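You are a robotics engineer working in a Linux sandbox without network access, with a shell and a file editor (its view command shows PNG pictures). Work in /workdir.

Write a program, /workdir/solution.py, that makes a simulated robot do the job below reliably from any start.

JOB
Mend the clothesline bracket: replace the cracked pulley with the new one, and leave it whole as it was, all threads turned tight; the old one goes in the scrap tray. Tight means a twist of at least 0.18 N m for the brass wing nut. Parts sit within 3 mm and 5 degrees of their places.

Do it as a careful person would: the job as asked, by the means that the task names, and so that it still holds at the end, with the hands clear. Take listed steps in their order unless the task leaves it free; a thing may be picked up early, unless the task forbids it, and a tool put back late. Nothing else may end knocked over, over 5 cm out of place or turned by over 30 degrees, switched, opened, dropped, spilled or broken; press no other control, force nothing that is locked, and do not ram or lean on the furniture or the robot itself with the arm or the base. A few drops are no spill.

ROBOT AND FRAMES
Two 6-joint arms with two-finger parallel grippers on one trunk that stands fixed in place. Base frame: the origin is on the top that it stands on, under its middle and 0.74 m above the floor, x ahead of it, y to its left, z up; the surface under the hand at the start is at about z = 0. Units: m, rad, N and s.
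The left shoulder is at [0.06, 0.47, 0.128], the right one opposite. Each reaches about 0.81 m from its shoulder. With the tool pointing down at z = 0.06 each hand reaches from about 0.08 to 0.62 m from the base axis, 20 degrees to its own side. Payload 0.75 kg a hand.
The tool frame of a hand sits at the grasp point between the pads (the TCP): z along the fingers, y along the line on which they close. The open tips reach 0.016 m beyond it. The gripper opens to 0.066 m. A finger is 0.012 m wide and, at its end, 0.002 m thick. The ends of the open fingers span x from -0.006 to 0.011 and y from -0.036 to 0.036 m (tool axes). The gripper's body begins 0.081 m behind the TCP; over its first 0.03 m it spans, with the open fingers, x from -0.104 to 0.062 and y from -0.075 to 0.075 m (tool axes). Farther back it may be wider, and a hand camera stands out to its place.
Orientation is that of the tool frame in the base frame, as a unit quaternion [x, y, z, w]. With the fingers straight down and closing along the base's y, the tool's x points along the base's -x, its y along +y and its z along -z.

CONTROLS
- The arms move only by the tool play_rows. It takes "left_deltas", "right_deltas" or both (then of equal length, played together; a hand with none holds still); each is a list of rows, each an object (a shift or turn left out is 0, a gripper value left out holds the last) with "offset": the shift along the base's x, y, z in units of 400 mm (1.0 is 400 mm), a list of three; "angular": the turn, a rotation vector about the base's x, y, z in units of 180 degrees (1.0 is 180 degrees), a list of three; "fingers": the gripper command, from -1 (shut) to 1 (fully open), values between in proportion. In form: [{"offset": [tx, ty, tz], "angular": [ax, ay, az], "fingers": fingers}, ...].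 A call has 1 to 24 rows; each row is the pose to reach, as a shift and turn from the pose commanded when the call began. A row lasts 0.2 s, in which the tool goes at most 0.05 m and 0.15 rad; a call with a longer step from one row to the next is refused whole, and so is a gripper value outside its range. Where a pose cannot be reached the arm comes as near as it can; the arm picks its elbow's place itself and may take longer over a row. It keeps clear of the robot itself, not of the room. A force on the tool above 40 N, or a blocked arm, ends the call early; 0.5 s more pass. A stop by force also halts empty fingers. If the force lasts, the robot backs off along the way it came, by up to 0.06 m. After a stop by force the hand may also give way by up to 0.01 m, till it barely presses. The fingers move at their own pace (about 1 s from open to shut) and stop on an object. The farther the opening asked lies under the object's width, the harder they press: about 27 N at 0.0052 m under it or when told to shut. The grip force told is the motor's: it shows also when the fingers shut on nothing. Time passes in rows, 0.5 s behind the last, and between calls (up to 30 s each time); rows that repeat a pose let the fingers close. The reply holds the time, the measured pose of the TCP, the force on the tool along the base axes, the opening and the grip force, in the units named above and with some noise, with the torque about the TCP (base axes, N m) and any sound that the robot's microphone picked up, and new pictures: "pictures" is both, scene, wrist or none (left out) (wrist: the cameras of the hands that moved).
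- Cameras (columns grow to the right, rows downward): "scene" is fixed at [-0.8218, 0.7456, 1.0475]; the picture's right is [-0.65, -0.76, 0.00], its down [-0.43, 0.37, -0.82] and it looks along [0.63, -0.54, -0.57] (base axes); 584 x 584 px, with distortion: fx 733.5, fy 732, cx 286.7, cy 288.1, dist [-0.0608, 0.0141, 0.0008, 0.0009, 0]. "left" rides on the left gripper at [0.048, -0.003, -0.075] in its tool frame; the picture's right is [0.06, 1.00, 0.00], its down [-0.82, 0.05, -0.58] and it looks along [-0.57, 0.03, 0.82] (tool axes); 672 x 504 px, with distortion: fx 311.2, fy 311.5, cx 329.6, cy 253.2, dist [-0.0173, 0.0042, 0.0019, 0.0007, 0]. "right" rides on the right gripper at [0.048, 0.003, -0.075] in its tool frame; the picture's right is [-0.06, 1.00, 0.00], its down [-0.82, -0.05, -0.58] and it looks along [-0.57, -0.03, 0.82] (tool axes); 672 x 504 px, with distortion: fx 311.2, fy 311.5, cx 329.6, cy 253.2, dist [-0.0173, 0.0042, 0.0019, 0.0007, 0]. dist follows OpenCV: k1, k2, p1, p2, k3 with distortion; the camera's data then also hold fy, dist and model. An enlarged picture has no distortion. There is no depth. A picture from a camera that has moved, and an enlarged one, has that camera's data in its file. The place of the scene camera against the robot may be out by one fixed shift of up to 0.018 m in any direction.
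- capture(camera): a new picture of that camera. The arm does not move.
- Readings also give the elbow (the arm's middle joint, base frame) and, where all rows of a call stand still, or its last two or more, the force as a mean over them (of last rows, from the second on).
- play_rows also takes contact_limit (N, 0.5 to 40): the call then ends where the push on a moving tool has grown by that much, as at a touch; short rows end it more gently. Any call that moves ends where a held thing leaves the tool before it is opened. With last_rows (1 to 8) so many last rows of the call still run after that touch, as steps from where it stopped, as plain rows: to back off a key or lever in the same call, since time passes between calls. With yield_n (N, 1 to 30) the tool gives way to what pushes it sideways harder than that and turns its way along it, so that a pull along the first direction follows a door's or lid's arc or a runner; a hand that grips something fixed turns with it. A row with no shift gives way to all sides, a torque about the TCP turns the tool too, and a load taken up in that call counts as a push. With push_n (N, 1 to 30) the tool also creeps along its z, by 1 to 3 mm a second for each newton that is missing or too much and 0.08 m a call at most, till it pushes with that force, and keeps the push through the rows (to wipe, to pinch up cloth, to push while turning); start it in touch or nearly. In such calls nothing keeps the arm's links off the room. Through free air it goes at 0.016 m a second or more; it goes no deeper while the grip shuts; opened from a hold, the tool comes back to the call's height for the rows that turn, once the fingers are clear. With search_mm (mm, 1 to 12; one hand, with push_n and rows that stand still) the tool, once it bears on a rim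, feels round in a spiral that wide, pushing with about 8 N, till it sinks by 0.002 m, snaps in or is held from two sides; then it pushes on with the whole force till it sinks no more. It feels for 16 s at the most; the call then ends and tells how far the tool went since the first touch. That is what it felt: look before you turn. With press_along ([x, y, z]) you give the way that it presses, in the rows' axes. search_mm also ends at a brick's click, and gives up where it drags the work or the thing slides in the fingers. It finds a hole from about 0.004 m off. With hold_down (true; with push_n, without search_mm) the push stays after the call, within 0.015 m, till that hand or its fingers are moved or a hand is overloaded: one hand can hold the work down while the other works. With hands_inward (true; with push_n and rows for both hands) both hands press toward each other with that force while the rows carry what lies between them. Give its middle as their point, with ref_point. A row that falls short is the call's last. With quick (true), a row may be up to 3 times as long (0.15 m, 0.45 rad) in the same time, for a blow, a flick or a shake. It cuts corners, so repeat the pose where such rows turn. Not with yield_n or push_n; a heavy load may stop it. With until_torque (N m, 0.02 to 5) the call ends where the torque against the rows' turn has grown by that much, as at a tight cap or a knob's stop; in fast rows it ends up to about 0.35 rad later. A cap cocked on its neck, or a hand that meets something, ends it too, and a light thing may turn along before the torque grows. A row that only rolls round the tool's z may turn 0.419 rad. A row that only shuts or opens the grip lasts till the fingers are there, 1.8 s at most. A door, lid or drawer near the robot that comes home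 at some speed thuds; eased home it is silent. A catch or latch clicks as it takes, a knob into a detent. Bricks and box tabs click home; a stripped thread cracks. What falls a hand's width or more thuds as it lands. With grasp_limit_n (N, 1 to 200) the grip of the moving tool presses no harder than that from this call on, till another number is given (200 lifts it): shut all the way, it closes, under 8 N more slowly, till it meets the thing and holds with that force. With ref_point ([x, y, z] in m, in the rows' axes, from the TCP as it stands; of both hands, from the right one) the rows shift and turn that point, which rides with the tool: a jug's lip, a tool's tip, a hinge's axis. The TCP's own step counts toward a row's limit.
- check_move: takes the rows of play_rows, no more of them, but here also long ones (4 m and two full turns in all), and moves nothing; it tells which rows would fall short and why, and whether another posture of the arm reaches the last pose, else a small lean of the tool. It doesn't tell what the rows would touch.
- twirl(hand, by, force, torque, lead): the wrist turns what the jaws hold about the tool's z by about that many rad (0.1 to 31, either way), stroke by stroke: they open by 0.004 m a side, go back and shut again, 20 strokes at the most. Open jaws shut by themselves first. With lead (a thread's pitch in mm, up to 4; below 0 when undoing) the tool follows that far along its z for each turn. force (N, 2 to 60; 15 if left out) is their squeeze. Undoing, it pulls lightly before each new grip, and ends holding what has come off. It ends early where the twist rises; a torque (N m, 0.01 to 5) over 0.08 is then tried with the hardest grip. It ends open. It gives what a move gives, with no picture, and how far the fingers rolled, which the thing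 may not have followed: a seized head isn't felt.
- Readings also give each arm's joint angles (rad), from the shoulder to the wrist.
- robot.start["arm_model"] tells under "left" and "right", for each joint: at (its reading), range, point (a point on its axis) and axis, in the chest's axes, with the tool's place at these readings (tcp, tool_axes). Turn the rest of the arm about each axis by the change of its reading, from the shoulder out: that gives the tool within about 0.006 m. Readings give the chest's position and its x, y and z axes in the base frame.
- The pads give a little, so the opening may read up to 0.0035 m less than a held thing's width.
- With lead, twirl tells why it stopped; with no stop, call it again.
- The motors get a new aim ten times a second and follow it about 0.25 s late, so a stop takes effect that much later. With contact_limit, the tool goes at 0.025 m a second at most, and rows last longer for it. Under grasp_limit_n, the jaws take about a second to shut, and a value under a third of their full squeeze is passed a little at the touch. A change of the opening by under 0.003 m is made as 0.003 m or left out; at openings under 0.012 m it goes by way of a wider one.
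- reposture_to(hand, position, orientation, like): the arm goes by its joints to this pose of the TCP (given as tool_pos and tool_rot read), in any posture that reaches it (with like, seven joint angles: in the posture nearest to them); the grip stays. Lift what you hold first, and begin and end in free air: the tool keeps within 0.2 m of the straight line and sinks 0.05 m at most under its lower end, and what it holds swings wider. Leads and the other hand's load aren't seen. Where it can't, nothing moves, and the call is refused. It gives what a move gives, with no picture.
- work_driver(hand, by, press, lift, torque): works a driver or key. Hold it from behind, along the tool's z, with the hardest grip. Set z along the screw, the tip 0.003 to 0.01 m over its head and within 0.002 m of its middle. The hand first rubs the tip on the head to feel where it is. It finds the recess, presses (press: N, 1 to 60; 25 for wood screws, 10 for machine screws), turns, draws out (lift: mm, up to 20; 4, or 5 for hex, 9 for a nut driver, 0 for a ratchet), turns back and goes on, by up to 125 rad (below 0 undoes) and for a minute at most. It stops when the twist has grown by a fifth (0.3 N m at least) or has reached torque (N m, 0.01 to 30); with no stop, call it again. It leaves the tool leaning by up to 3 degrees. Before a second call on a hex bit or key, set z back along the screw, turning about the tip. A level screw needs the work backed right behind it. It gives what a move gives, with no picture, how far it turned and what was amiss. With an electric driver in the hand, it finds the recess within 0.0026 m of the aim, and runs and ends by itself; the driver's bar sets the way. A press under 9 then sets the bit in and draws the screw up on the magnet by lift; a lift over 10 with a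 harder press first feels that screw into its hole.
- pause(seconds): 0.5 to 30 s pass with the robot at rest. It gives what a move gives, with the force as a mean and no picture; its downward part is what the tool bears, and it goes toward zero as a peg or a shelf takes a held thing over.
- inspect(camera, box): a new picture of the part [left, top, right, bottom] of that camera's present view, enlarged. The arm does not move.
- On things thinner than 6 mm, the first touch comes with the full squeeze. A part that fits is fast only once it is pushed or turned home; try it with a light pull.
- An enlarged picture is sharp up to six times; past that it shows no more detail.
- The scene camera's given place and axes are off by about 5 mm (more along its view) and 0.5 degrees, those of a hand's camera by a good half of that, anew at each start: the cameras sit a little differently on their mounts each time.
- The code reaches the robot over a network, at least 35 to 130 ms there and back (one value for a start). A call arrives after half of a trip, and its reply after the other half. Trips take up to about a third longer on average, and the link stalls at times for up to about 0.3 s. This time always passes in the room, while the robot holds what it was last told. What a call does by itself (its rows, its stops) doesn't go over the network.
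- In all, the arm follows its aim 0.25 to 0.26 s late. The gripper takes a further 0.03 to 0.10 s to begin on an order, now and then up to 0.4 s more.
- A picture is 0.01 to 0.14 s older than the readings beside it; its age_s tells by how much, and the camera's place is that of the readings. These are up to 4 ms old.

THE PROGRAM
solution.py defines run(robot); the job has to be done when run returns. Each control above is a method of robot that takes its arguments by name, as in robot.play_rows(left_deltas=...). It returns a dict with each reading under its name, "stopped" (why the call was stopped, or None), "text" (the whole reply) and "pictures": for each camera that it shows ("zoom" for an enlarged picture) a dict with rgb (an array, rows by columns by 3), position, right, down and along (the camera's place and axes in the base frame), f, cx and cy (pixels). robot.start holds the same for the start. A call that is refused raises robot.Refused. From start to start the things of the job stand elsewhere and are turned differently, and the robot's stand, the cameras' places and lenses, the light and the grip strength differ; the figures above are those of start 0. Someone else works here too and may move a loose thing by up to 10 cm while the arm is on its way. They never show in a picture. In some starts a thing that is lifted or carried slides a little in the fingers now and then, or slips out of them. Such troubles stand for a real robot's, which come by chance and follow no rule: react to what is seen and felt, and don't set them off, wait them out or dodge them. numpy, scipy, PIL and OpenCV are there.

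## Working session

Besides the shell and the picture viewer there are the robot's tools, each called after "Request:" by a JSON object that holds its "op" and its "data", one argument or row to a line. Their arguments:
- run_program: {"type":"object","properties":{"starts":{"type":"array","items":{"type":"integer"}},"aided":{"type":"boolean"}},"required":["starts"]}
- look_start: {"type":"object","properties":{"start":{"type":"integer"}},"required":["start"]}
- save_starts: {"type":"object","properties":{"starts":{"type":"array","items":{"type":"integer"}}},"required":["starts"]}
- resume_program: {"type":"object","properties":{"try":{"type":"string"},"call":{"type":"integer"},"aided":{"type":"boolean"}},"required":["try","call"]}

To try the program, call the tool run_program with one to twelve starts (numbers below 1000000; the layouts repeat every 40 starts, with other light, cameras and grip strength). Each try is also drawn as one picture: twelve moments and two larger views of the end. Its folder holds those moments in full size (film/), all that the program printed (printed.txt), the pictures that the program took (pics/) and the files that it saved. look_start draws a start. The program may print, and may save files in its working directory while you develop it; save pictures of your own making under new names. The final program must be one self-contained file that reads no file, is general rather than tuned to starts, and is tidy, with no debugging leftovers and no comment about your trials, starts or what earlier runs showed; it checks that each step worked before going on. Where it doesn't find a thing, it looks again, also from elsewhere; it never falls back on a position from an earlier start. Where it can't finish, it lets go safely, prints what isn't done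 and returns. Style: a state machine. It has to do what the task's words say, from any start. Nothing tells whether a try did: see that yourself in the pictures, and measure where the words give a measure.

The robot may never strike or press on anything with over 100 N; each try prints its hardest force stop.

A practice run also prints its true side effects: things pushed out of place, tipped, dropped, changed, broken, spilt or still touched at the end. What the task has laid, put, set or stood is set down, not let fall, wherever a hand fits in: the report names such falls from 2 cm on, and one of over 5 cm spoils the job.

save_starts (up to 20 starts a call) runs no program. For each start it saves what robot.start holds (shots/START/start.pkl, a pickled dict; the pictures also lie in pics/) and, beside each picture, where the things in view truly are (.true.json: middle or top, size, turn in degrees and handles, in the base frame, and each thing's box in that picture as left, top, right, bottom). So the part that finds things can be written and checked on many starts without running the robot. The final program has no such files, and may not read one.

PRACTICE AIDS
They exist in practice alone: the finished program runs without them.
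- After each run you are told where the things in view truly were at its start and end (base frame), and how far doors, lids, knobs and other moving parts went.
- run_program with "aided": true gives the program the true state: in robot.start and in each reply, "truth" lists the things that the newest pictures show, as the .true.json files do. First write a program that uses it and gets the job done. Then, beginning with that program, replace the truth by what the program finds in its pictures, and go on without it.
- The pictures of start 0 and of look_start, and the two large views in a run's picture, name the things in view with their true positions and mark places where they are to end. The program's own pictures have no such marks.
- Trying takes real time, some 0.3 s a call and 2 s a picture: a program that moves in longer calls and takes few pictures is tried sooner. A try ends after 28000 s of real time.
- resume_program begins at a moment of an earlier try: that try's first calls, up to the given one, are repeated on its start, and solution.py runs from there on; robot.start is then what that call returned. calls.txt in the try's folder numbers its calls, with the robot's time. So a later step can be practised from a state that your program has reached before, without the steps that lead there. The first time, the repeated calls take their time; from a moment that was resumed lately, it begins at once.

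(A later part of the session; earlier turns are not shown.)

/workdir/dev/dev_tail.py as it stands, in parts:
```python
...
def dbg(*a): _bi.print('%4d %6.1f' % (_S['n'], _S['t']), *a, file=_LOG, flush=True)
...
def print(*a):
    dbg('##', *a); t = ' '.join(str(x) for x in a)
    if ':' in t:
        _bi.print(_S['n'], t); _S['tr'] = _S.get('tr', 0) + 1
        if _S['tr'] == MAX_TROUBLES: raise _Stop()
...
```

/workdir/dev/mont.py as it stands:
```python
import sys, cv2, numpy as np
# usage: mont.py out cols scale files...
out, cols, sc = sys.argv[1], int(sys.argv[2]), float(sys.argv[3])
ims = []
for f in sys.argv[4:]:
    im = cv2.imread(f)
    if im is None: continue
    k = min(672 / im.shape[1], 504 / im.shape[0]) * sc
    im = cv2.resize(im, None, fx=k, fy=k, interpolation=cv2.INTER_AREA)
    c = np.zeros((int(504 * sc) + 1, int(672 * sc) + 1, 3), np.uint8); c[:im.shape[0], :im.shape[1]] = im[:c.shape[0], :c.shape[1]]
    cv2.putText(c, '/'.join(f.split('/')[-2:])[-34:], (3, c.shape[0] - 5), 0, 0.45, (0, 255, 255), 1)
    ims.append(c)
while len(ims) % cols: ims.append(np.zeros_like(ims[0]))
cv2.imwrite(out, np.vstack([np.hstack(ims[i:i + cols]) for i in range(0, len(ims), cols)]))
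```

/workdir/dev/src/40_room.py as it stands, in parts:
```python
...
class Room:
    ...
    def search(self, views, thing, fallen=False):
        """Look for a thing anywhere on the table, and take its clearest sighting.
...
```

```bash
cd /workdir; for d in runs/032_*; do echo == $d; grep -n '##' $d/dbg.txt | head -50; done | cut -c1-200
```

```text
== runs/032_start41
19:  36   50.2 ## unscrew wing nut
113: 158  314.0 ## unscrew wing nut
198: 282  594.0 ## unscrew: DROPPED the wing nut
200: 284  596.8 ## find wing nut
207: 292  618.3 ## unscrew wing nut
236: 322  685.6 ## lay_aside keeper bar
251: 339  716.2 ## lay_aside: DROPPED the keeper bar
253: 341  719.0 ## find keeper bar
260: 350  733.6 ## scrap cracked pulley
293: 385  787.9 ## scrap: DROPPED the cracked pulley
295: 387  790.5 ## find cracked pulley
304: 397  803.6 ## scrap cracked pulley
350: 444  869.2 ## mount new pulley
358: 457  879.5 ## mount new pulley
380: 484  917.0 ## mount: DROPPED the new pulley
382: 486  919.6 ## find new pulley
389: 494  929.4 ## mount keeper bar
391: 494  929.4 ## mount: no hand can get at the keeper bar
392: 494  929.4 ## find keeper bar
399: 503  943.7 ## mount keeper bar
401: 503  943.7 ## mount: no hand can get at the keeper bar
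403: 505  948.9 ## find keeper bar
410: 514  957.5 ## mount keeper bar
412: 514  957.5 ## mount: no hand can get at the keeper bar
414: 516  962.7 ## find keeper bar
421: 525  972.3 ## mount keeper bar
423: 525  972.3 ## mount: no hand can get at the keeper bar
425: 527  977.5 ## find keeper bar
432: 536  986.3 ## mount keeper bar
434: 536  986.3 ## mount: no hand can get at the keeper bar
436: 538  991.8 ## find keeper bar
443: 547 1000.8 ## mount keeper bar
445: 547 1000.8 ## mount: no hand can get at the keeper bar
447: 549 1006.1 ## find keeper bar
454: 558 1015.3 ## mount keeper bar
456: 558 1015.3 ## mount: no hand can get at the keeper bar
458: 560 1022.3 ## find keeper bar
465: 569 1032.5 ## mount keeper bar
467: 569 1032.5 ## mount: no hand can get at the keeper bar
469: 571 1038.4 ## find keeper bar
476: 580 1049.8 ## mount keeper bar
478: 580 1049.8 ## mount: no hand can get at the keeper bar
482: 585 1058.5 ## Not done: the wing nut is not in its place; the wing nut is not in its place; the keeper bar is not in its place; a wing nut is not tight; a wing nut is not tight
== runs/032_start42
19:  36   47.0 ## unscrew wing nut
104: 158  321.4 ## unscrew: DROPPED the wing nut
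106: 160  324.1 ## find wing nut
113: 172  345.5 ## lay_aside wing nut
118: 178  363.8 ## lay_aside wing nut
127: 189  380.9 ## lay_aside: the right arm fell short: stopped in row 4 (right hand): the force on the tool passed its limit at 40 N (the readings are from after the stop); the commanded pose is now 
129: 191  383.4 ## find wing nut
136: 203  407.2 ## lay_aside wing nut
141: 209  425.6 ## lay_aside wing nut
151: 221  446.0 ## lay_aside: the right arm fell short: stopped in row 3 (right hand): the force on the tool passed its limit at 47 N (the readings are from after the stop); the commanded pose is now 
153: 223  448.6 ## find wing nut
160: 235  473.6 ## lay_aside wing nut
165: 241  491.6 ## lay_aside wing nut
174: 253  512.3 ## lay_aside: the right arm fell short: stopped in row 3 (right hand): the force on the tool passed its limit at 44 N (the readings are from after the stop); the commanded pose is now 
176: 255  515.0 ## find wing nut
183: 267  539.6 ## lay_aside wing nut
188: 273  557.5 ## lay_aside wing nut
198: 284  575.2 ## lay_aside: the right arm fell short: stopped in row 3 (right hand): the force on the tool passed its limit at 45 N (the readings are from after the stop); the commanded pose is now 
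200: 286  577.8 ## find wing nut
207: 298  602.8 ## lay_aside wing nut
212: 304  621.8 ## lay_aside wing nut
222: 318  649.4 ## lay_aside: the right arm fell short: stopped in row 3 (right hand): the force on the tool passed its limit at 45 N (the readings are from after the stop); the commanded pose is now 
224: 320  652.0 ## find wing nut
231: 332  675.9 ## lay_aside wing nut
233: 332  675.9 ## lay_aside: no hand can get at the wing nut
235: 334  686.1 ## find wing nut
242: 345  705.5 ## lay_aside wing nut
247: 351  726.4 ## lay_aside wing nut
257: 363  749.9 ## lay_aside: the right arm fell short: stopped in row 3 (right hand): the force on the tool passed its limit at 45 N (the readings are from after the stop); the commanded pose is now 
259: 365  752.4 ## find wing nut
266: 377  777.5 ## lay_aside wing nut
271: 383  797.1 ## lay_aside wing nut
281: 394  815.1 ## lay_aside: the right arm fell short: stopped in row 3 (right hand): the force on the tool passed its limit at 49 N (the readings are from after the stop); the commanded pose is now 
283: 396  817.6 ## find wing nut
290: 408  843.2 ## lay_aside wing nut
295: 415  862.8 ## lay_aside wing nut
305: 426  879.3 ## lay_aside: the right arm fell short: stopped in row 3 (right hand): the force on the tool passed its limit at 57 N (the readings are from after the stop); the commanded pose is now 
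309: 432  889.5 ## Not done: the wing nut is not in its place; the new pulley is not in its place; a wing nut is not tight; the cracked pulley is not in the scrap tray
== runs/032_start45
19:  36   48.8 ## unscrew wing nut
104: 153  313.7 ## unscrew: DROPPED the wing nut
106: 155  316.5 ## find wing nut
113: 163  331.2 ## unscrew wing nut
143: 194  391.9 ## unscrew wing nut
234: 330  700.8 ## unscrew: DROPPED the wing nut
235: 330  700.8 ## find wing nut
245: 342  723.6 ## lay_aside wing nut
271: 368  775.5 ## lay_aside: the left arm fell short: stopped in row 3 (left hand): the force on the tool passed its limit at 44 N (the readings are from after the stop); the commanded pose is now th
273: 370  778.2 ## find wing nut
280: 380  796.8 ## lay_aside wing nut
301: 402  841.1 ## lay_aside: the left arm fell short: stopped in row 3 (left hand): the force on the tool passed its limit at 42 N (the readings are from after the stop); the commanded pose is now th
303: 404  843.8 ## find wing nut
310: 414  863.4 ## lay_aside wing nut
320: 427  886.4 ## lay_aside wing nut
341: 452  931.0 ## lay_aside: the left arm fell short: stopped in row 4 (left hand): the force on the tool passed its limit at 43 N (the readings are from after the stop); the commanded pose is now th
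343: 454  933.7 ## find wing nut
350: 464  950.6 ## lay_aside wing nut
361: 478  977.9 ## lay_aside: the left arm fell short: stopped in row 4 (left hand): the force on the tool passed its limit at 40 N (the readings are from after the stop); the commanded pose is now th
363: 480  980.5 ## find wing nut
370: 490  998.2 ## lay_aside wing nut
383: 508 1034.5 ## lay_aside: the left arm fell short: stopped in row 6 (left hand): the force on the tool passed its limit at 40 N (the readings are from after the stop); the commanded pose is now th
385: 510 1037.2 ## find wing nut
392: 520 1057.9 ## lay_aside wing nut
412: 544 1111.0 ## lay_aside: the left arm fell short: stopped in row 3 (left hand): the force on the tool passed its limit at 40 N (the readings are from after the stop); the commanded pose is now th
414: 546 1113.6 ## find wing nut
421: 556 1132.1 ## lay_aside wing nut
443: 582 1187.4 ## lay_aside: the left arm fell short: stopped in row 4 (left hand): the force on the tool passed its limit at 41 N (the readings are from after the stop); the commanded pose is now th
445: 584 1190.0 ## find wing nut
452: 594 1211.7 ## lay_aside wing nut
465: 611 1244.5 ## lay_aside: the left arm fell short: stopped in row 3 (left hand): the force on the tool passed its limit at 43 N (the readings are from after the stop); the commanded pose is now th
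467: 613 1247.2 ## find wing nut
474: 623 1264.9 ## lay_aside wing nut
495: 647 1311.8 ## lay_aside: the left arm fell short: stopped in row 4 (left hand): the force on the tool passed its limit at 43 N (the readings are from after the stop); the commanded pose is now th
498: 652 1318.8 ## Not done: the wing nut is not in its place; the wing nut is not in its place; the new pulley is not in its place; a wing nut is not tight; a wing nut is not tight; the cracked pulle
== runs/032_start47
19:  36   49.8 ## unscrew wing nut
103: 164  351.9 ## unscrew: DROPPED the wing nut
105: 166  354.7 ## find wing nut
112: 175  374.6 ## lay_aside wing nut
121: 184  395.1 ## lay_aside: the right arm fell short: stopped in row 5 (right hand): the force on the tool passed its limit at 54 N (the readings are from after the stop); the commanded pose is now 
123: 186  397.7 ## find wing nut
130: 198  416.2 ## lay_aside wing nut
135: 205  427.1 ## lay_aside wing nut
137: 205  427.1 ## lay_aside: no hand can get at the wing nut
139: 207  430.3 ## find wing nut
146: 219  447.0 ## lay_aside wing nut
151: 230  464.7 ## lay_aside wing nut
157: 234  467.6 ## lay_aside wing nut
162: 242  485.4 ## lay_aside wing nut
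176: 256  508.4 ## lay_aside: the right arm fell short: stopped in row 2 (right hand): the force on the tool passed its limit at 49 N (the readings are from after the stop); the commanded pose is now 
178: 258  511.0 ## find wing nut
185: 270  528.7 ## lay_aside wing nut
190: 281  546.0 ## lay_aside wing nut
196: 290  555.6 ## lay_aside wing nut
205: 301  578.2 ## lay_aside: the right arm fell short: stopped in row 5 (right hand): the force on the tool passed its limit at 47 N (the readings are from after the stop); the commanded pose is now 
207: 303  580.8 ## find wing nut
214: 315  600.7 ## lay_aside wing nut
219: 322  612.8 ## lay_aside wing nut
228: 333  630.8 ## lay_aside: the right arm fell short: stopped in row 14 (right hand): the force on the tool passed its limit at 40 N (the readings are from after the stop); the commanded pose is now
230: 335  633.4 ## find wing nut
237: 347  653.6 ## lay_aside wing nut
242: 354  666.4 ## lay_aside wing nut
251: 361  674.6 ## lay_aside: the right arm fell short: stopped in row 4 (right hand): the force on the tool passed its limit at 40 N (the readings are from after the stop); the commanded pose is now 
253: 363  677.2 ## find wing nut
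260: 375  695.5 ## lay_aside wing nut
265: 386  714.4 ## lay_aside wing nut
270: 390  717.5 ## lay_aside wing nut
272: 390  717.5 ## lay_aside: no hand can get at the wing nut
274: 392  720.7 ## find wing nut
281: 403  740.0 ## lay_aside wing nut
286: 414  751.2 ## lay_aside wing nut
292: 420  753.9 ## lay_aside wing nut
302: 430  777.8 ## lay_aside: the right arm fell short: stopped in row 3 (right hand): the force on the tool passed its limit at 46 N (the readings are from after the stop); the commanded pose is now 
304: 432  780.5 ## find wing nut
311: 444  800.1 ## lay_aside wing nut
316: 454  818.9 ## lay_aside wing nut
322: 463  828.6 ## lay_aside wing nut
332: 476  859.4 ## lay_aside: the right arm fell short: stopped in row 4 (right hand): the force on the tool passed its limit at 40 N (the readings are from after the stop); the commanded pose is now 
336: 482  865.1 ## Not done: the wing nut is not in its place; the new pulley is not in its place; a wing nut is not tight; the cracked pulley is not in the scrap tray
== runs/032_start49
19:  36   50.1 ## unscrew wing nut
115: 161  330.2 ## unscrew wing nut
207: 292  629.7 ## unscrew: DROPPED the wing nut
209: 294  632.6 ## find wing nut
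216: 302  657.6 ## lay_aside wing nut
218: 302  657.6 ## lay_aside: no hand can get at the wing nut
219: 302  657.6 ## find wing nut
238: 324  716.2 ## lay_aside wing nut
240: 324  716.2 ## lay_aside: no hand can get at the wing nut
241: 324  716.2 ## find wing nut
249: 334  755.2 ## lay_aside wing nut
263: 352  793.7 ## lay_aside: the left arm fell short: stopped in row 3 (left hand): the force on the tool passed its limit at 42 N (the readings are from after the stop); the commanded pose is now th
265: 354  796.6 ## find wing nut
272: 363  814.0 ## lay_aside wing nut
291: 382  855.5 ## lay_aside: the left arm fell short: stopped in row 1 (left hand): the force on the tool passed its limit at 40 N (the readings are from after the stop); the commanded pose is now th
293: 384  858.2 ## find wing nut
300: 393  874.4 ## lay_aside wing nut
318: 415  928.0 ## lay_aside: the left arm fell short: stopped in row 4 (left hand): the force on the tool passed its limit at 43 N (the readings are from after the stop); the commanded pose is now th
320: 417  930.8 ## find wing nut
327: 426  944.9 ## lay_aside wing nut
353: 450  988.4 ## lay_aside: the left arm fell short: stopped in row 1 (left hand): the force on the tool passed its limit at 54 N (the readings are from after the stop); the commanded pose is now th
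355: 452  991.1 ## find wing nut
362: 461 1005.9 ## lay_aside wing nut
376: 479 1048.6 ## lay_aside: the left arm fell short: stopped in row 3 (left hand): the force on the tool passed its limit at 41 N (the readings are from after the stop); the commanded pose is now th
378: 481 1051.6 ## find wing nut
385: 490 1070.2 ## lay_aside wing nut
401: 507 1108.5 ## lay_aside: the left arm fell short: stopped in row 2 (left hand): the force on the tool passed its limit at 45 N (the readings are from after the stop); the commanded pose is now th
403: 509 1111.3 ## find wing nut
410: 518 1126.6 ## lay_aside wing nut
425: 536 1170.4 ## lay_aside: the left arm fell short: stopped in row 3 (left hand): the force on the tool passed its limit at 41 N (the readings are from after the stop); the commanded pose is now th
428: 541 1177.7 ## Not done: the wing nut is not in its place; the wing nut is not in its place; the new pulley is not in its place; a wing nut is not tight; a wing nut is not tight; the cracked pulle
== runs/032_start92
19:  36   50.0 ## unscrew wing nut
116: 179  394.7 ## unscrew: DROPPED the wing nut
118: 181  397.6 ## find wing nut
129: 193  424.1 ## lay_aside wing nut
134: 197  436.8 ## lay_aside wing nut
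148: 212  472.2 ## lay_aside: the fingers missed the wing nut (opening 0.0173)
150: 214  475.3 ## find wing nut
157: 222  488.9 ## lay_aside wing nut
183: 248  544.7 ## unscrew wing nut
297: 421  959.8 ## unscrew: DROPPED the wing nut
299: 423  962.7 ## find wing nut
314: 440 1011.3 ## lay_aside wing nut
329: 457 1057.7 ## lay_aside: the right arm fell short: stopped in row 5 (right hand): the arm was blocked (hand on something outside); the commanded pose is now the measured one
331: 459 1060.4 ## find wing nut
338: 469 1076.7 ## lay_aside wing nut
360: 496 1144.5 ## lay_aside: the right arm fell short: stopped in row 1 (right hand): the force on the tool passed its limit at 46 N (the readings are from after the stop); the commanded pose is now 
362: 498 1147.1 ## find wing nut
369: 508 1168.7 ## lay_aside wing nut
374: 517 1189.5 ## lay_aside wing nut
382: 529 1210.3 ## lay_aside wing nut
387: 535 1215.9 ## lay_aside wing nut
408: 558 1267.7 ## lay_aside: the left arm fell short: stopped in row 1 (left hand): the force on the tool passed its limit at 46 N (the readings are from after the stop); the commanded pose is now th
410: 560 1270.7 ## find wing nut
419: 573 1297.3 ## lay_aside wing nut
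429: 586 1335.3 ## lay_aside: the right arm fell short: stopped in row 4 (right hand): the force on the tool passed its limit at 42 N (the readings are from after the stop); the commanded pose is now 
431: 588 1338.2 ## find wing nut
438: 598 1355.6 ## lay_aside wing nut
448: 611 1389.2 ## lay_aside: the right arm fell short: stopped in row 3 (right hand): the force on the tool passed its limit at 43 N (the readings are from after the stop); the commanded pose is now 
450: 613 1392.1 ## find wing nut
457: 623 1408.0 ## lay_aside wing nut
466: 634 1440.3 ## lay_aside wing nut
471: 642 1451.3 ## lay_aside wing nut
477: 649 1462.4 ## lay_aside wing nut
483: 658 1486.3 ## lay_aside wing nut
485: 658 1486.3 ## lay_aside: no hand can get at the wing nut
487: 660 1489.9 ## find wing nut
495: 672 1516.5 ## lay_aside wing nut
508: 685 1550.8 ## lay_aside: the wing nut is not where it was
511: 687 1557.1 ## find wing nut
522: 701 1585.5 ## lay_aside wing nut
535: 717 1627.0 ## lay_aside: the right arm fell short: stopped in row 6 (right hand): the force on the tool passed its limit at 40 N (the readings are from after the stop); the commanded pose is now 
537: 719 1629.9 ## find wing nut
544: 729 1649.4 ## lay_aside wing nut
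554: 741 1682.2 ## lay_aside: the right arm fell short: stopped in row 3 (right hand): the force on the tool passed its limit at 40 N (the readings are from after the stop); the commanded pose is now 
558: 746 1688.5 ## Not done: the wing nut is not in its place; the wing nut is not in its place; the new pulley is not in its place; a wing nut is not tight; a wing nut is not tight; the cracked pulle
```

```bash
cd /workdir; sed -n 106,152p runs/032_start42/dbg.txt | cut -c1-260; echo; sed -n 235,272p runs/032_start45/dbg.txt | cut -c1-260; ls runs/032_start42 | sed -n 1,200p | grep -E 'v01[78]|v02[01]' | grep jpg
```

```text
 160  324.1 ## find wing nut
 162  324.1   route right [[201, -190, 210], [200, -194, 210], [200, -194, 200]] 0.3s
 166  330.4    align right True ['0.98/325'] [-0.8, -0.3, -0.2] [-0.3, 0.5, -0.1]
 166  330.4   search wing nut True astray 0.31/13 [262.5, -168.7, 2.8] y-132 t82.7 TRUE [263.0, -175.0, 7.0] y53 t90 err [7.2, -0.7, -2.9]
 168  330.4   route right [[201, -194, 210], [263, -169, 210], [262, -169, 103]] 0.5s
 172  345.5    align right True ['0.98/199'] [0.2, -0.9, -0.0] [0.0, -0.0, -0.0]
 172  345.5   search wing nut True astray 0.18/20 [263.0, -169.5, 1.3] y-133 t77.3 TRUE [263.0, -175.0, 7.0] y53 t90 err [7.6, -1.3, -3.4]
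 172  345.5 ## lay_aside wing nut
 173  345.5  plan transfer right 16.58 [271.7, -176.7, 18.3] y-43 t2.0 [0. 0. 1.] 0.1s
 174  345.5   route right [[263, -169, 330], [272, -177, 330], [272, -177, 93]] 1.1s
 178  363.8    align right True ['0.89/163'] [2.4, -1.5, 0.3] [0.3, -0.3, 0.3]
 178  363.8   follow wing nut True ['0.88/73', '0.84/69'] [260.1, -168.2, 4.3] y-127 t93.7 d [-2.8, 1.2, 3.0] tool [-11.9, -0.3, 93.8] TRUE [263.0, -175.0, 7.0] y53 t90 err [5.6, 0.6, -3.4]
 178  363.8 ## lay_aside wing nut
 180  363.8  plan transfer right 10.13 [270.0, -179.5, 17.2] y-33 t19.3 [ 0.06 -0.33  0.94] 0.1s
 181  363.8   route right [[273, -174, 300], [274, -204, 300], [274, -204, 88]] 0.7s
 185  370.8    align right False ['0.61/93', '0.61/93'] [0.0, 0.0, 0.0] [0.0, 0.0, 0.0]
 185  370.8   follow wing nut True ['0.81/68', '0.82/70'] [260.7, -168.1, 5.8] y-127 t97.5 d [0.5, 0.2, 1.6] tool [-12.8, 0.1, 93.2] TRUE [263.0, -175.0, 7.0] y53 t90 err [6.3, 1.1, -2.6]
 186  375.4    settle 1 [272.7, -189.5, 44.9] y-31 t24.3 [-1.3, -0.9, -1.2] F [1.3, -0.6, -1.6]
 187  375.4    align right False ['0.24/54'] [0.0, 0.0, 0.0] [0.0, 0.0, 0.0]
 187  375.4   follow wing nut True ['0.92/97', '0.90/95'] [260.5, -167.0, 4.8] y-126 t96.1 d [-0.2, 1.0, -1.0] tool [-10.9, -3.3, 46.2] TRUE [263.0, -175.0, 7.0] y53 t90 err [6.1, 2.0, -3.3]
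 189  380.9    play right 14 {} [263.3, -178.0, 23.5] F [-1.7, -2.7, -0.3] Tz 0.01 w 0.05 ['stopped in row 4 (right hand): the force on the tool passed its limit at 40 N (the readings are from after the']
 189  380.9 ## lay_aside: the right arm fell short: stopped in row 4 (right hand): the force on the tool passed its limit at 40 N (the readings are from after the stop); the commanded pose is now the measured one
 191  383.4    rise in tool axes [-12.8, -11.4, -40.5] F [0.0, 0.1, -3.0]
 191  383.4 ## find wing nut
 193  383.4   route right [[273, -180, 330], [261, -167, 330], [261, -167, 200]] 1.1s
 197  394.3    align right True ['0.97/192'] [-1.7, 1.8, -0.6] [-0.3, 0.3, -0.3]
 197  394.3   search wing nut True astray 0.40/29 [262.4, -169.2, 0.4] y-131 t87.1 TRUE [263.0, -175.0, 7.0] y53 t90 err [7.3, -1.1, -6.1]
 199  394.3   route right [[259, -168, 210], [262, -169, 210], [262, -169, 100]] 0.4s
 203  407.2    align right True ['0.98/199'] [-0.4, -0.5, 0.3] [0.2, 0.0, -0.0]
 203  407.2   search wing nut True astray 0.18/20 [262.6, -169.3, 0.5] y-133 t77.3 TRUE [263.0, -175.0, 7.0] y53 t90 err [7.2, -1.1, -4.1]
 203  407.2 ## lay_aside wing nut
 204  407.2  plan transfer right 17.64 [271.6, -176.2, 17.6] y-43 t3.6 [0. 0. 1.] 0.1s
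 205  407.2   route right [[263, -170, 330], [272, -176, 330], [272, -176, 93]] 1.0s
 209  425.6    align right True ['0.91/162'] [2.2, -1.9, 0.3] [0.1, -0.2, 0.4]
 209  425.6   follow wing nut True ['0.86/72', '0.89/72'] [259.7, -167.9, 3.0] y-127 t93.7 d [-2.9, 1.4, 2.4] tool [-15.6, 2.7, 94.4] TRUE [263.0, -175.0, 7.0] y53 t90 err [5.1, 1.0, -4.7]
 209  425.6 ## lay_aside wing nut
 211  425.6  plan transfer right 10.14 [269.8, -178.7, 16.0] y-34 t18.1 [ 0.08 -0.3   0.95] 0.1s
 212  425.6   route right [[273, -174, 300], [276, -201, 300], [276, -201, 87]] 0.7s
 216  432.6    align right False ['0.63/95', '0.63/96'] [0.0, 0.0, 0.0] [0.0, 0.0, 0.0]
 216  432.6   follow wing nut True ['0.83/68', '0.83/69'] [261.4, -168.4, 6.6] y-125 t97.4 d [1.7, -0.5, 3.6] tool [-14.1, 2.6, 91.6] TRUE [263.0, -175.0, 7.0] y53 t90 err [7.1, 1.0, -1.7]
 218  440.6    settle 2 [274.7, -188.3, 46.1] y-30 t22.4 [0.4, 0.1, 0.9] F [1.5, 1.0, 0.2]
 219  440.6    align right False ['0.25/57'] [0.0, 0.0, 0.0] [0.0, 0.0, 0.0]
 219  440.6   follow wing nut True ['0.92/96', '0.92/96'] [260.6, -167.2, 5.6] y-129 t96.6 d [-0.8, 1.3, -1.0] tool [-12.2, -1.2, 48.3] TRUE [263.0, -175.0, 7.0] y53 t90 err [5.9, 1.6, -2.6]
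 220  444.9    play right 16 {} [262.7, -179.9, 25.3] F [-3.5, -10.3, 19.4] Tz -0.01 w 0.0506 
 221  446.0    play right 14 {} [262.9, -180.2, 25.2] F [-0.7, -3.4, 5.6] Tz -0.01 w 0.0499 ['stopped in row 3 (right hand): the force on the tool passed its limit at 47 N (the readings are from after the']
 221  446.0 ## lay_aside: the right arm fell short: stopped in row 3 (right hand): the force on the tool passed its limit at 47 N (the readings are from after the stop); the commanded pose is now the measured one
 223  448.6    rise in tool axes [-12.2, -12.5, -38.6] F [-0.6, -0.2, -3.9]

 330  700.8 ## find wing nut
 332  700.8   route right [[190, -12, 150], [190, -15, 200], [190, -15, 200]] 0.4s
 334  705.1    align right True ['0.95/331'] [-0.8, 0.4, 0.4] [-0.1, 0.1, 0.0]
 334  705.1   search wing nut True astray 0.27/21 [125.8, 31.2, 7.1] y-63 t88.7 TRUE [137.0, 31.0, 7.0] y-62 t90 err [-1.9, 5.0, 0.4]
 335  705.1    check: left hand would fall short: row 8, 9 (row 8: the arm would meet the other arm; short by 0.084 m and 0.087 rad; another posture of the arm reaches the last pose)
 336  705.1    check: left hand would fall short: row 8, 9 (row 8: the arm would meet the other arm; short by 0.084 m and 0.122 rad; another posture of the arm reaches the last pose)
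 337  705.1    check: left hand would fall short: row 8, 9 (row 8: the arm would meet the other arm; short by 0.084 m and 0.122 rad; another posture of the arm reaches the last pose)
 339  705.1   route right [[190, -15, 200], [126, 31, 150], [126, 31, 107]] 0.5s
 342  723.6    align right True ['0.92/92'] [-0.1, 1.3, 1.1] [0.3, -0.1, 0.1]
 342  723.6   search wing nut True astray 0.11/7 [123.2, 31.6, 8.9] y-65 t87.4 TRUE [137.0, 31.0, 7.0] y-62 t90 err [-4.4, 5.3, 2.4]
 342  723.6 ## lay_aside wing nut
 343  723.6    check: left hand would fall short: row 9, 10, 11, 12 (row 9: the arm would meet the other arm; short by 0.02 m and 0.0 rad; another posture of the arm reaches the last pose)
 344  723.6    check: left hand would fall short: row 10, 11, 12 (row 10: the arm would meet the other arm; short by 0.013 m and 0.0 rad; another posture of the arm reaches the last pose)
 345  723.6    check: left hand would fall short: row 7, 8, 9, 10, 11, 12 (row 7: the arm would meet the other arm; short by 0.006 m and 0.017 rad; no clear posture reaches the last pose from here; it does with the tool turned by [-0.105, -0.209, 0.122] rad ab
 346  723.6    check: left hand would fall short: row 8, 9, 10, 11, 12 (row 8: the arm would meet the other arm; short by 0.091 m and 0.105 rad; no clear posture reaches the last pose from here; it does with the tool turned by [-0.244, -0.105, 0.0] rad about t
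 347  723.6    check: left hand would fall short: row 7, 8, 9, 10, 11, 12 (row 7: the arm would meet the other arm; short by 0.018 m and 0.017 rad; another posture of the arm reaches the last pose)
 348  723.6    check: left hand would fall short: row 7, 8, 9, 10, 11, 12 (row 7: the arm would meet the other arm; short by 0.034 m and 0.017 rad; another posture of the arm reaches the last pose)
 349  723.6    check: left hand would fall short: row 7, 8, 9, 10, 11, 12 (row 7: the arm would meet the other arm; short by 0.048 m and 0.035 rad; no clear posture reaches the last pose from here; it does with the tool turned by [-0.209, 0.052, -0.157] rad ab
 350  723.6    check: right hand would fall short: row 9, 10, 11, 12 (row 9: the arm would meet the robot's body; short by 0.006 m and 0.0 rad; another posture of the arm reaches the last pose)
 350  723.6  plan transfer left 9.37 [135.1, 44.5, 22.0] y-155 t26.7 [0. 0. 1.] 0.3s
 351  723.6   route right [[124, 31, 108], [250, -400, 300], [250, -400, 300]] 0.4s
 353  738.1   route left [[237, 404, 306], [135, 45, 150], [135, 45, 97]] 0.5s
 356  743.2    align left True ['0.93/165'] [4.0, 0.2, -4.0] [0.2, 0.4, -0.3]
 356  743.2   follow wing nut True ['0.93/89', '0.94/90'] [123.2, 30.2, 7.0] y-64 t84.1 d [0.0, -1.4, -1.9] tool [20.5, 32.1, 88.3] TRUE [137.0, 31.0, 7.0] y-62 t90 err [-4.7, 4.4, 1.1]
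 358  751.3    settle 2 [133.3, 44.3, 49.5] y-152 t31.6 [-0.3, -0.4, 0.8] F [0.8, -2.0, -1.1]
 359  751.3    align left False ['0.46/28', '0.45/27'] [0.0, 0.0, 0.0] [0.0, 0.0, 0.0]
 359  751.3   follow wing nut True ['0.80/90', '0.81/92'] [124.4, 28.9, 7.3] y-60 t86.5 d [1.2, -1.3, 0.3] tool [17.2, 14.5, 40.6] TRUE [137.0, 31.0, 7.0] y-62 t90 err [-3.6, 3.2, 1.0]
 362  762.8    settle 3 [136.2, 40.7, 21.6] y-150 t17.3 [0.1, -1.0, 4.9] F [-2.2, 8.6, 14.8]
 363  762.8    align left False ['1.00/3'] [0.0, 0.0, 0.0] [0.0, 0.0, 0.0]
 363  762.8   follow wing nut True ['0.78/109', '0.77/108'] [123.5, 29.4, 7.9] y-61 t86.2 d [-0.9, 0.4, 0.6] tool [16.5, 3.5, 18.4] TRUE [137.0, 31.0, 7.0] y-62 t90 err [-4.4, 3.6, 1.6]
 365  770.2    play left 14 {} [132.1, 25.5, 28.6] F [-1.6, 10.0, 24.7] Tz -0.13 w 0.0504 
 366  773.6    play left 14 {} [132.3, 25.5, 28.5] F [-1.3, 11.8, 26.8] Tz -0.19 w 0.0504 
 366  773.6    settle 3 [135.4, 41.0, 22.3] y-151 t17.6 [0.4, -1.8, 4.5] F [-1.3, 11.8, 26.8]
 367  773.6    align left False ['1.00/2'] [0.0, 0.0, 0.0] [0.0, 0.0, 0.0]
 367  773.6   follow wing nut True ['0.77/108', '0.76/107'] [123.4, 29.0, 8.2] y-60 t87.1 d [-0.1, -0.4, 0.2] tool [16.1, 3.3, 18.3] TRUE [137.0, 31.0, 7.0] y-62 t90 err [-4.6, 3.3, 1.7]
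 368  775.5    play left 14 {} [133.0, 25.5, 28.3] F [-0.4, 0.0, 3.8] Tz -0.06 w 0.0504 ['stopped in row 3 (left hand): the force on the tool passed its limit at 44 N (the readings are from after the ']
 368  775.5 ## lay_aside: the left arm fell short: stopped in row 3 (left hand): the force on the tool passed its limit at 44 N (the readings are from after the stop); the commanded pose is now the measured one
 370  778.2    rise in tool axes [-1.1, -10.1, -40.0] F [0.0, -0.1, -3.0]
v0172_search.jpg
v0178_follow.jpg
v0185_follow.jpg
v0187_follow.jpg
v0203_search.jpg
v0209_follow.jpg
v0216_follow.jpg
v0219_follow.jpg
```

```bash
cd /workdir; python3 dev/mont.py /tmp/m.png 2 0.8 runs/032_start42/v0187_follow.jpg runs/032_start42/v0185_follow.jpg runs/032_start45/v0363_follow.jpg runs/032_start45/v0359_follow.jpg; ls runs/032_start42/film | head -20
```

```text
00_0s.png
01_28s.png
02_88s.png
03_120s.png
04_158s.png
05_201s.png
06_280s.png
07_353s.png
08_449s.png
09_555s.png
10_774s.png
11_890s.png
```

View /tmp/m.png

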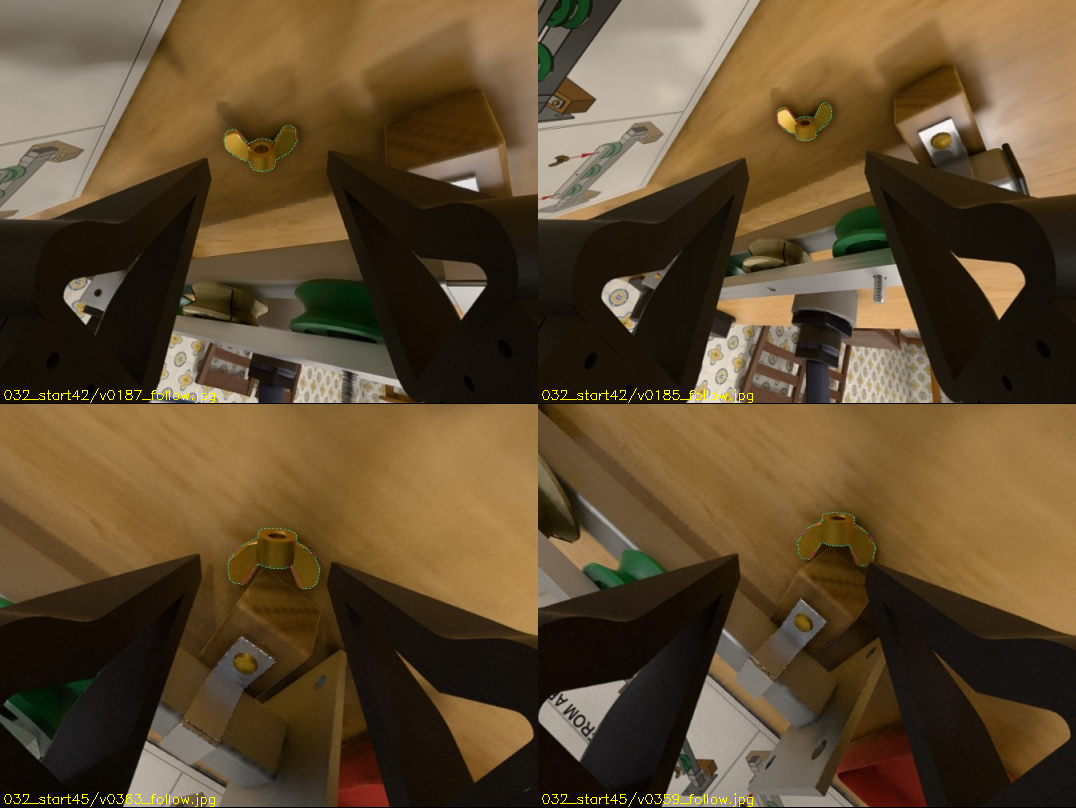

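```bash
cd /workdir; for d in runs/0[0-3]*; do case $d in runs/031*|runs/032*) continue;; esac; [ -f $d/dbg.txt ] || continue; grep -H -E 'slipped|does not show in the fingers' $d/dbg.txt | grep '##' | cut -c1-150; done; ls -d runs/0[0-3]* | wc -l; grep -l -i 'slip' runs/*/printed.txt | wc -l
```

```text
runs/022_start0/dbg.txt: 616 1138.7 ## scrap: the cracked pulley does not show in the fingers
runs/023_start0/dbg.txt: 794 1645.7 ## start_nut: the wing nut does not show in the fingers
runs/025_start52/dbg.txt: 934 1991.9 ## recover: the wing nut slipped out of the fingers
runs/026_start110/dbg.txt: 309  671.7 ## lay_aside: the keeper bar slipped out of the fingers
runs/027_start145/dbg.txt: 307  663.2 ## unscrew: the wing nut slipped out of the fingers
runs/027_start41/dbg.txt: 367  742.2 ## scrap: the cracked pulley slipped out of the fingers
runs/027_start46/dbg.txt: 163  342.8 ## unscrew: the wing nut slipped out of the fingers
runs/027_start46/dbg.txt: 164  344.0 ## recover: the wing nut slipped out of the fingers
runs/027_start46/dbg.txt: 165  345.2 ## recover: the wing nut slipped out of the fingers
runs/027_start46/dbg.txt: 166  346.4 ## recover: the wing nut slipped out of the fingers
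runs/027_start46/dbg.txt: 167  347.7 ## recover: the wing nut slipped out of the fingers
runs/027_start46/dbg.txt: 168  348.9 ## recover: the wing nut slipped out of the fingers
runs/030_start216/dbg.txt: 324  679.6 ## lay_aside: the keeper bar slipped in the fingers
runs/030_start238/dbg.txt: 416  813.1 ## mount: the new pulley slipped in the fingers
114
7
```

```bash
cd /workdir; for x in "025_start52 934" "026_start110 309" "027_start145 307" "027_start41 367" "027_start46 163" "030_start216 324" "030_start238 416"; do set -- $x; echo "== $1"; awk -v a=$(($2-5)) -v b=$(($2+12)) '$1>=a && $1<=b' runs/$1/dbg.txt | grep -v -E 'align|check:' | cut -c1-230 | head -14; done
```

```text
== 025_start52
 929 1986.5    play right 3 {} [293.0, 2.7, 112.0] F [-4.3, -13.1, -32.8] Tz 0.11 w 0.0053 
 929 1986.5    shift [0.0, 0.0, 30.0] -> [-0.0, 0.2, -0.0] F [-4.3, -13.1, -32.8] w 0.0053
 930 1986.5  plan put right 0.45 [205.2, -73.7, 18.8] y178 t0.3 [0. 0. 1.] 0.1s
 931 1986.5   route right [[302, -14, 180], [205, -74, 180], [205, -74, 69]] 0.9s
 932 1989.0    play right 2 {} [293.3, 2.9, 111.7] F [4.7, 9.6, 6.4] Tz -0.05 w 0.0053 ['stopped in row 2 (right hand): the force on the tool passed its limit at 40 N (the readings are from after the stop); the commanded pose is n
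 932 1989.0 ## recover: the right arm fell short: stopped in row 2 (right hand): the force on the tool passed its limit at 40 N (the readings are from after the stop); the commanded pose is now the measured one
 934 1991.9    play right 3 {} [293.4, 4.4, 134.2] F [-1.5, -0.9, -0.9] Tz 0.01 w 0.0 ['stopped in row 3 (right hand): the held thing left the tool; the commanded pose is now the measured one']
 934 1991.9 ## recover: the wing nut slipped out of the fingers
 936 1994.3 ## recover: the right hand cannot reach [ 0.303 -0.013  0.19 ]
 936 1994.3 bracket [298.1, -104.5, 0.0] y88 t0.0 [array([ 0.0182,  0.0117, -0.0242, -0.0408,  0.0004, -0.0303, -0.0002,  0.0012,  0.0006]), array([-0.0692,  0.0181, -0.0463,  0.1076,  0.0888, -0.0254,  0.0003, -0.0012,  0.0012])]
== 026_start110
 304  659.3  plan put right 1.11 [97.4, -166.3, 18.2] y-90 t0.1 [0. 0. 1.] 0.1s
 305  659.3   route right [[296, -7, 150], [97, -166, 150], [97, -166, 68]] 1.6s
 309  671.7    play right 3 {} [97.5, -164.3, 77.7] F [0.8, 0.9, 3.0] Tz -0.06 w 0.0 ['heard: thud', 'stopped in row 3 (right hand): the held thing left the tool; the commanded pose is now the measured one']
 309  671.7 ## lay_aside: the keeper bar slipped out of the fingers
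 312  676.0    rise in tool axes [3.4, 1.8, -43.2] F [0.3, -0.9, -4.5]
 312  676.0 ## find keeper bar
 314  676.0   route right [[100, -165, 133], [100, -168, 200], [100, -168, 200]] 0.4s
 316  680.3   follow keeper bar True ['0.03/6', '0.75/163', '0.81/164', '0.84/169', '0.99/192'] [96.8, -174.8, 5.7] y-90 t1.5 d [-3.2, -6.3, -59.0] tool [4.7, 5.4, 190.2] TRUE [102.0, -175.0, 5.0] y90 t0 err [-5.1, 0.3, 5.7]
 316  680.3 ## scrap cracked pulley
 317  680.3  plan drag left 1.64 [370.6, 17.0, 32.0] y38 t0.0 [0. 0. 1.] 0.1s
 317  680.3  plan drag none 0.0s
 318  680.3   route right [[98, -172, 202], [250, -400, 300], [250, -400, 300]] 0.5s
 320  685.0   route left [[250, 400, 300], [371, 17, 150], [371, 17, 107]] 0.9s
== 027_start145
 302  658.5    play right 5 {'contact_limit': 22} [142.5, -65.4, 157.6] F [0.4, 0.8, -4.4] Tz 0.04 w 0.0125 
 302  658.5    shift [0.0, 0.0, 30.0] -> [0.4, 1.0, 28.6] F [0.4, 0.8, -4.4] w 0.0125 True
 303  658.5   hold wing nut True ['0.84/95'] [0.9, -0.1, 19.2] y22 t0.6 w 0.0125 at [151.7, -69.4, 136.7] y-105 t3.1 TRUE [146.0, -67.0, 147.0] y75 t4 err [5.7, -1.8, 0.2]
 304  658.5  plan put right 0.43 [270.6, -105.0, 19.2] y-69 t0.6 [0. 0. 1.] 0.2s
 305  658.5   route right [[152, -64, 163], [271, -105, 120], [271, -105, 69]] 0.6s
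 307  663.2    play right 2 {} [260.7, -102.7, 77.2] F [-0.6, 1.0, 2.5] Tz 0.06 w 0.0 ['stopped in row 2 (right hand): the held thing left the tool; the commanded pose is now the measured one']
 307  663.2 ## unscrew: the wing nut slipped out of the fingers
 309  666.5    rise in tool axes [2.3, 0.8, -41.2] F [-0.4, 0.7, -2.9]
 309  666.5 ## find wing nut
 311  666.5   route right [[268, -106, 125], [268, -107, 200], [268, -107, 200]] 0.6s
 313  671.8   follow wing nut False ['0.47/27', '0.43/25', '0.43/25', '0.43/25', '0.41/24'] [268.1, -107.1, 55.8] y-90 t1.5 d [0.0, 0.0, 0.0] tool [-0.5, 7.0, 136.9] TRUE [264.0, -107.0, 11.0] y89 t0 err [4.1, 0.2, 55.3]
 313  671.8   search wing nut True ['0.94/47', '0.94/47', '0.94/47', '0.56/20', '0.50/18', '0.57/20', '0.46/16', '0.17/7'] [271.6, -110.2, 0.0] y-92 t0.0 TRUE [264.0, -107.0, 11.0] y89 t0 err [7.6, -3.2, -0.5]
 313  671.8 ## lay_aside keeper bar
 315  671.8  plan transfer right 3.03 [151.1, -154.1, 96.0] y-90 t0.0 [0. 0. 1.] 0.1s
== 027_start41
 362  728.0   follow cracked pulley True ['0.97/121', '0.97/121'] [198.5, -101.9, 55.8] y91 t0.1 d [-0.1, -0.8, -0.7] tool [-10.5, 0.2, 40.2] TRUE [195.0, -105.0, 68.0] y-90 t0 err [3.5, 3.1, -3.2]
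 364  735.9    settle 2 [195.3, -94.5, 72.0] y-67 t30.0 [0.1, 0.4, 0.2] F [-0.2, -0.9, -0.4]
 365  735.9   follow cracked pulley True ['0.98/142', '0.98/142'] [198.3, -101.9, 56.1] y90 t0.2 d [0.0, -0.3, 0.4] tool [-0.4, 2.1, 19.4] TRUE [195.0, -105.0, 68.0] y-90 t0 err [3.2, 3.1, -2.9]
 367  742.2    play left 9 {'contact_limit': 22} [192.4, -94.3, 112.9] F [0.0, 0.0, -0.4] Tz -0.01 w 0.0 ['stopped in row 9 (left hand): the held thing left the tool; the commanded pose is now the measured one']
 367  742.2 ## scrap: the cracked pulley slipped out of the fingers
 369  745.6    rise in tool axes [17.9, 0.0, -31.5] F [-0.2, 0.2, -3.4]
 369  745.6 ## find cracked pulley
 371  745.6   route left [[193, -94, 162], [250, 400, 300], [250, 400, 300]] 0.8s
 374  756.2   route right [[250, -401, 300], [197, -103, 200], [197, -103, 200]] 0.5s
 376  759.6   follow cracked pulley True ['0.95/97', '0.94/92'] [198.4, -101.1, 59.9] y102 t0.9 d [1.6, 1.7, -36.1] tool [-0.1, 6.1, 142.1] TRUE [195.0, -105.0, 68.0] y-90 t0 err [3.3, 3.9, 0.9]
 376  759.6 ## scrap cracked pulley
== 027_start46
 160  332.6   hold wing nut True ['0.94/110'] [4.5, -0.1, 19.4] y1 t0.2 w 0.0133 at [318.9, -190.5, 54.0] y-89 t1.6 TRUE [314.0, -193.0, 64.0] y90 t1 err [4.9, 2.8, 0.5]
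 162  340.4    settle 2 [318.2, -186.5, 53.4] y-89 t0.2 [0.7, 1.2, -0.9] F [1.8, 2.8, -1.1]
 163  342.8    play right 16 {} [315.1, -188.1, 25.8] F [0.8, 0.4, 0.1] Tz 0.04 w 0.0022 ['stopped in row 7 (right hand): the held thing left the tool; the commanded pose is now the measured one']
 163  342.8 ## unscrew: the wing nut slipped out of the fingers
 164  344.0 ## recover: the wing nut slipped out of the fingers
 165  345.2 ## recover: the wing nut slipped out of the fingers
 166  346.4 ## recover: the wing nut slipped out of the fingers
 167  347.7 ## recover: the wing nut slipped out of the fingers
 168  348.9 ## recover: the wing nut slipped out of the fingers
 168  348.9 bracket [198.0, -104.0, 0.0] y91 t0.0 [array([-0.0321, -0.0102, -0.0213,  0.0813,  0.0615,  0.0157,  0.0002,  0.0002,  0.0009]), array([-0.0098,  0.0067, -0.0145,  0.0183, -0.0053, -0.0581, -0.0001, -0.0003,  0.0005])]
== 030_start216
 319  667.3   follow keeper bar True ['0.93/221'] [194.6, -103.7, 78.0] y90 t0.1 d [0.0, 0.0, -0.1] tool [0.6, -1.6, 16.9] TRUE [195.0, -105.0, 83.0] y-90 t0 err [-0.4, 1.3, 0.0]
 321  674.9    settle 2 [194.6, -101.4, 96.0] y-90 t0.1 [1.1, 0.4, -0.3] F [0.7, 2.1, -0.1]
 322  674.9   follow keeper bar True ['0.93/219'] [194.6, -103.7, 78.0] y90 t0.2 d [0.0, 0.0, -0.0] tool [2.5, -0.8, 17.9] TRUE [195.0, -105.0, 83.0] y-90 t0 err [-0.4, 1.3, -0.0]
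 324  679.6    play right 9 {'contact_limit': 22} [187.3, -96.5, 133.0] F [0.6, 0.7, 1.0] Tz -0.02 w 0.0 ['stopped in row 8 (right hand): the held thing left the tool; the commanded pose is now the measured one']
 324  679.6 ## lay_aside: the keeper bar slipped in the fingers
 326  682.7    rise in tool axes [2.1, -0.1, -41.6] F [0.0, 1.3, -3.1]
 326  682.7 ## find keeper bar
 328  682.7   route right [[196, -103, 180], [195, -106, 200], [195, -106, 200]] 0.5s
 330  687.0   follow keeper bar True ['0.41/120', '0.46/140', '0.47/142', '0.34/107', '0.38/111', '0.46/140', '0.70/198', '0.47/144', '0.50/135'] [190.3, -106.3, 98.9] y89 t13.9 d [-4.4, -0.4, -13.8] tool [6.5, 3.2, 94.8] TRUE [19
 330  687.0 ## lay_aside keeper bar
 332  687.0  plan transfer right 2.07 [194.5, -107.9, 116.5] y89 t13.9 [0.24 0.04 0.97] 0.1s
 333  687.0   route right [[195, -106, 200], [212, -105, 189], [212, -105, 189]] 0.6s
 335  694.9   follow keeper bar True ['0.05/8', '0.74/134', '0.71/133', '0.80/138', '0.67/125'] [197.7, -115.0, 79.8] y90 t3.1 d [7.4, -8.8, -19.1] tool [1.2, 14.1, 109.4] TRUE [195.0, -105.0, 83.0] y-90 t0 err [2.5, -9.9, 1.8]
 335  694.9 ## lay_aside keeper bar
== 030_start238
 411  804.3    settle 2 [45.4, -288.9, 46.7] y-102 t0.4 [-0.2, -0.6, -0.7] F [0.5, 3.2, -0.4]
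 412  804.3   follow new pulley True ['0.99/132', '0.99/132'] [46.0, -289.9, 1.4] y-11 t0.6 d [1.1, 1.3, -0.3] tool [2.1, -1.2, 44.4] TRUE [46.0, -296.0, 9.0] y179 t0 err [-0.1, 6.2, 1.4]
 413  808.6    settle 1 [46.3, -287.5, 20.4] y-101 t0.6 [-0.1, -0.2, -0.1] F [0.5, 0.5, 0.1]
 414  808.6   follow new pulley True ['0.99/140', '0.99/142'] [46.6, -289.7, 1.5] y-12 t1.0 d [0.6, 0.2, 0.2] tool [3.1, -0.5, 18.8] TRUE [46.0, -296.0, 9.0] y179 t0 err [0.6, 6.4, 1.5]
 416  813.1    play right 9 {'contact_limit': 22} [49.9, -298.7, 52.0] F [1.3, -0.6, 1.4] Tz 0.02 w 0.0 ['stopped in row 7 (right hand): the held thing left the tool; the commanded pose is now the measured one']
 416  813.1 ## mount: the new pulley slipped in the fingers
 418  816.5    rise in tool axes [3.8, -0.5, -45.4] F [-0.7, 0.2, -2.6]
 418  816.5 ## find new pulley
 420  816.5   route right [[46, -290, 105], [46, -292, 200], [46, -292, 200]] 0.6s
 422  820.6   follow new pulley True ['1.00/94', '0.93/87'] [45.2, -295.6, 6.1] y3 t1.7 d [-1.2, -3.2, -30.5] tool [3.9, -4.2, 191.1] TRUE [47.0, -300.0, 9.0] y-175 t0 err [-2.0, 4.4, 6.1]
 422  820.6 ## mount new pulley
 428  820.6  plan put right 0.25 [197.1, -103.4, 77.0] y90 t15.0 [0. 0. 1.] 0.1s
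```

```bash
cd /workdir; cat dev/t12.py; ls shots | head -50 | tr '\n' ' '; python3 - <<'E'
import glob,re,collections
C=collections.defaultdict(list)
for f in glob.glob('/workdir/runs/02[6-9]*/dbg.txt')+glob.glob('/workdir/runs/030*/dbg.txt'):
    st=None
    for l in open(f):
        m=re.search(r'## (\w+ .*)',l)
        if m and ':' not in l: st=m.group(1)
        m=re.search(r'plan transfer (\w+) ([\d.]+)',l)
        if m and m.group(1)!='none': C[st].append((float(m.group(2)),f.split('/')[3]))
        elif 'plan transfer none' in l: C[st].append((99,f.split('/')[3]))
for k,v in C.items():
    v.sort(); print(k,len(v),'median',v[len(v)//2][0],v[-8:])
E
```

```text
# fallen-thing search on the forced-drop pictures
exec(open('/workdir/dev/tv.py').read())
from multiprocessing import Pool
cv2.setNumThreads(1)
def setup(path):
    v, body, where, held, d = loadfail(path)
    room = Room([]); room.furnish = lambda *a, **k: None; room.bracket = d['bracket']
    th = {'wing nut': room.nuts[0], 'keeper bar': room.bar, 'cracked pulley': room.old, 'new pulley': room.new}[d['name']]
    th.pose, th.place = where, None
    if th.kind is NUT: th.seat = min((n.seat for n in room.nuts), key=lambda s: apart(room.bracket @ s, where))
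    for n, x in zip(room.nuts, (0, 1)): n.place = None
    first = sorted(glob.glob('/workdir/runs/' + path.split('/')[0] + '/d0*wing_2.pkl'))
    for b, w in v.below:
        for o in room.things:
            if o is not th and len(b) == len(o.kind.body) and b[-1].colour == o.kind.body[-1].colour and np.allclose(b[0].points[0], o.kind.body[0].points[0]): o.pose, o.place = w, 'table'
    if th.kind is NUT and first and int(path.split('/')[1][1:5]) > 250:
        c = pickle.load(open(first[0], 'rb'))['truth']['centre']; v.below.append(([Part('brass', disc(27, (-8, 10)))], at(*c)))
    return v, room, th, d
def one(path):
    v, room, th, d = setup(path); t = time.time()
    ok = room.search([v], th, True); tr = d['truth']
    c = apply(th.pose, UP * th.kind.height / 2)
    tilt = np.degrees(tilt_of(th.pose))
    s = '%-32s %s' % (path, 'true %s t%3d' % ((np.array(tr['centre']) * 1e3).round().astype(int), tr['tilt']) if tr else 'true ?')
    if ok: s += ' | t%3d' % tilt + (' err %s' % ((c - tr['centre']) * 1e3).round().astype(int) if tr else str(c)) + ' ' + getattr(room, 'note', '')
    bad = not ok or not tr or np.linalg.norm(c - tr['centre']) > 0.018 or min(abs(tilt - tr['tilt']), abs(180 - tilt - tr['tilt']) if th.kind is not NUT else 999) > 17
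    im = draw(v, v.pic, [(th.kind.body, th.pose)] if ok else [])
    px = v.pixels(apply(inverse(v.pose), np.array(tr['centre']) if tr else c))
    r = 130 if th.kind is not NUT else 65
    cv2.imwrite('/tmp/d_' + path.replace('/', '_') + '.png', cv2.resize(crop(im, px, r, 1), (260, 260), interpolation=cv2.INTER_NEAREST))
    return ('BAD ' if bad and ok else 'MISS' if bad else 'ok  ') + s + ' %.0fs' % (time.time() - t)
if __name__ == '__main__':
    import re; fs = [f[len('/workdir/runs/'):-4] for f in sorted(glob.glob('/workdir/runs/0*/d0*.pkl')) if re.search(sys.argv[1], f)]
    with Pool() as p: R = p.map(one, fs, 1)
    for r in R:
        if not r.startswith('ok') or len(sys.argv) > 2: print(r)
    print(Counter(r[:4] for r in R), np.mean([float(r.split()[-1][:-1]) for r in R]))
0 1 10 11 12 13 14 15 16 17 18 19 2 20 21 22 23 24 25 26 27 28 29 3 30 31 32 33 34 35 36 37 38 39 4 5 6 7 8 9 lay_aside keeper bar 42 median 3.05 [(3.16, '028_start92'), (3.2, '027_start153'), (3.57, '026_start103'), (3.61, '026_start114'), (4.09, '027_start150'), (4.1, '026_start110'), (4.13, '026_start104'), (4.45, '030_start216')]
scrap cracked pulley 42 median 1.37 [(1.9, '027_start47'), (1.95, '027_start153'), (1.95, '027_start41'), (1.97, '027_start41'), (1.98, '030_start237'), (2.03, '026_start105'), (2.04, '027_start145'), (2.29, '026_start112')]
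mount new pulley 50 median 0.48 [(1.02, '026_start93'), (1.05, '027_start51'), (1.06, '027_start51'), (1.12, '028_start46'), (1.13, '028_start46'), (1.17, '027_start42'), (1.23, '026_start93'), (2.5, '026_start116')]
mount keeper bar 30 median 0.11 [(0.22, '026_start110'), (0.23, '027_start42'), (0.46, '027_start41'), (0.47, '027_start145'), (0.53, '026_start105'), (0.61, '027_start48'), (99, '027_start48'), (99, '030_start237')]
mount wing nut 72 median 0.08 [(0.19, '027_start50'), (0.2, '026_start102'), (0.4, '026_start103'), (0.4, '026_start114'), (0.48, '026_start114'), (0.9, '026_start93'), (1.83, '026_start114'), (5.07, '026_start105')]
```

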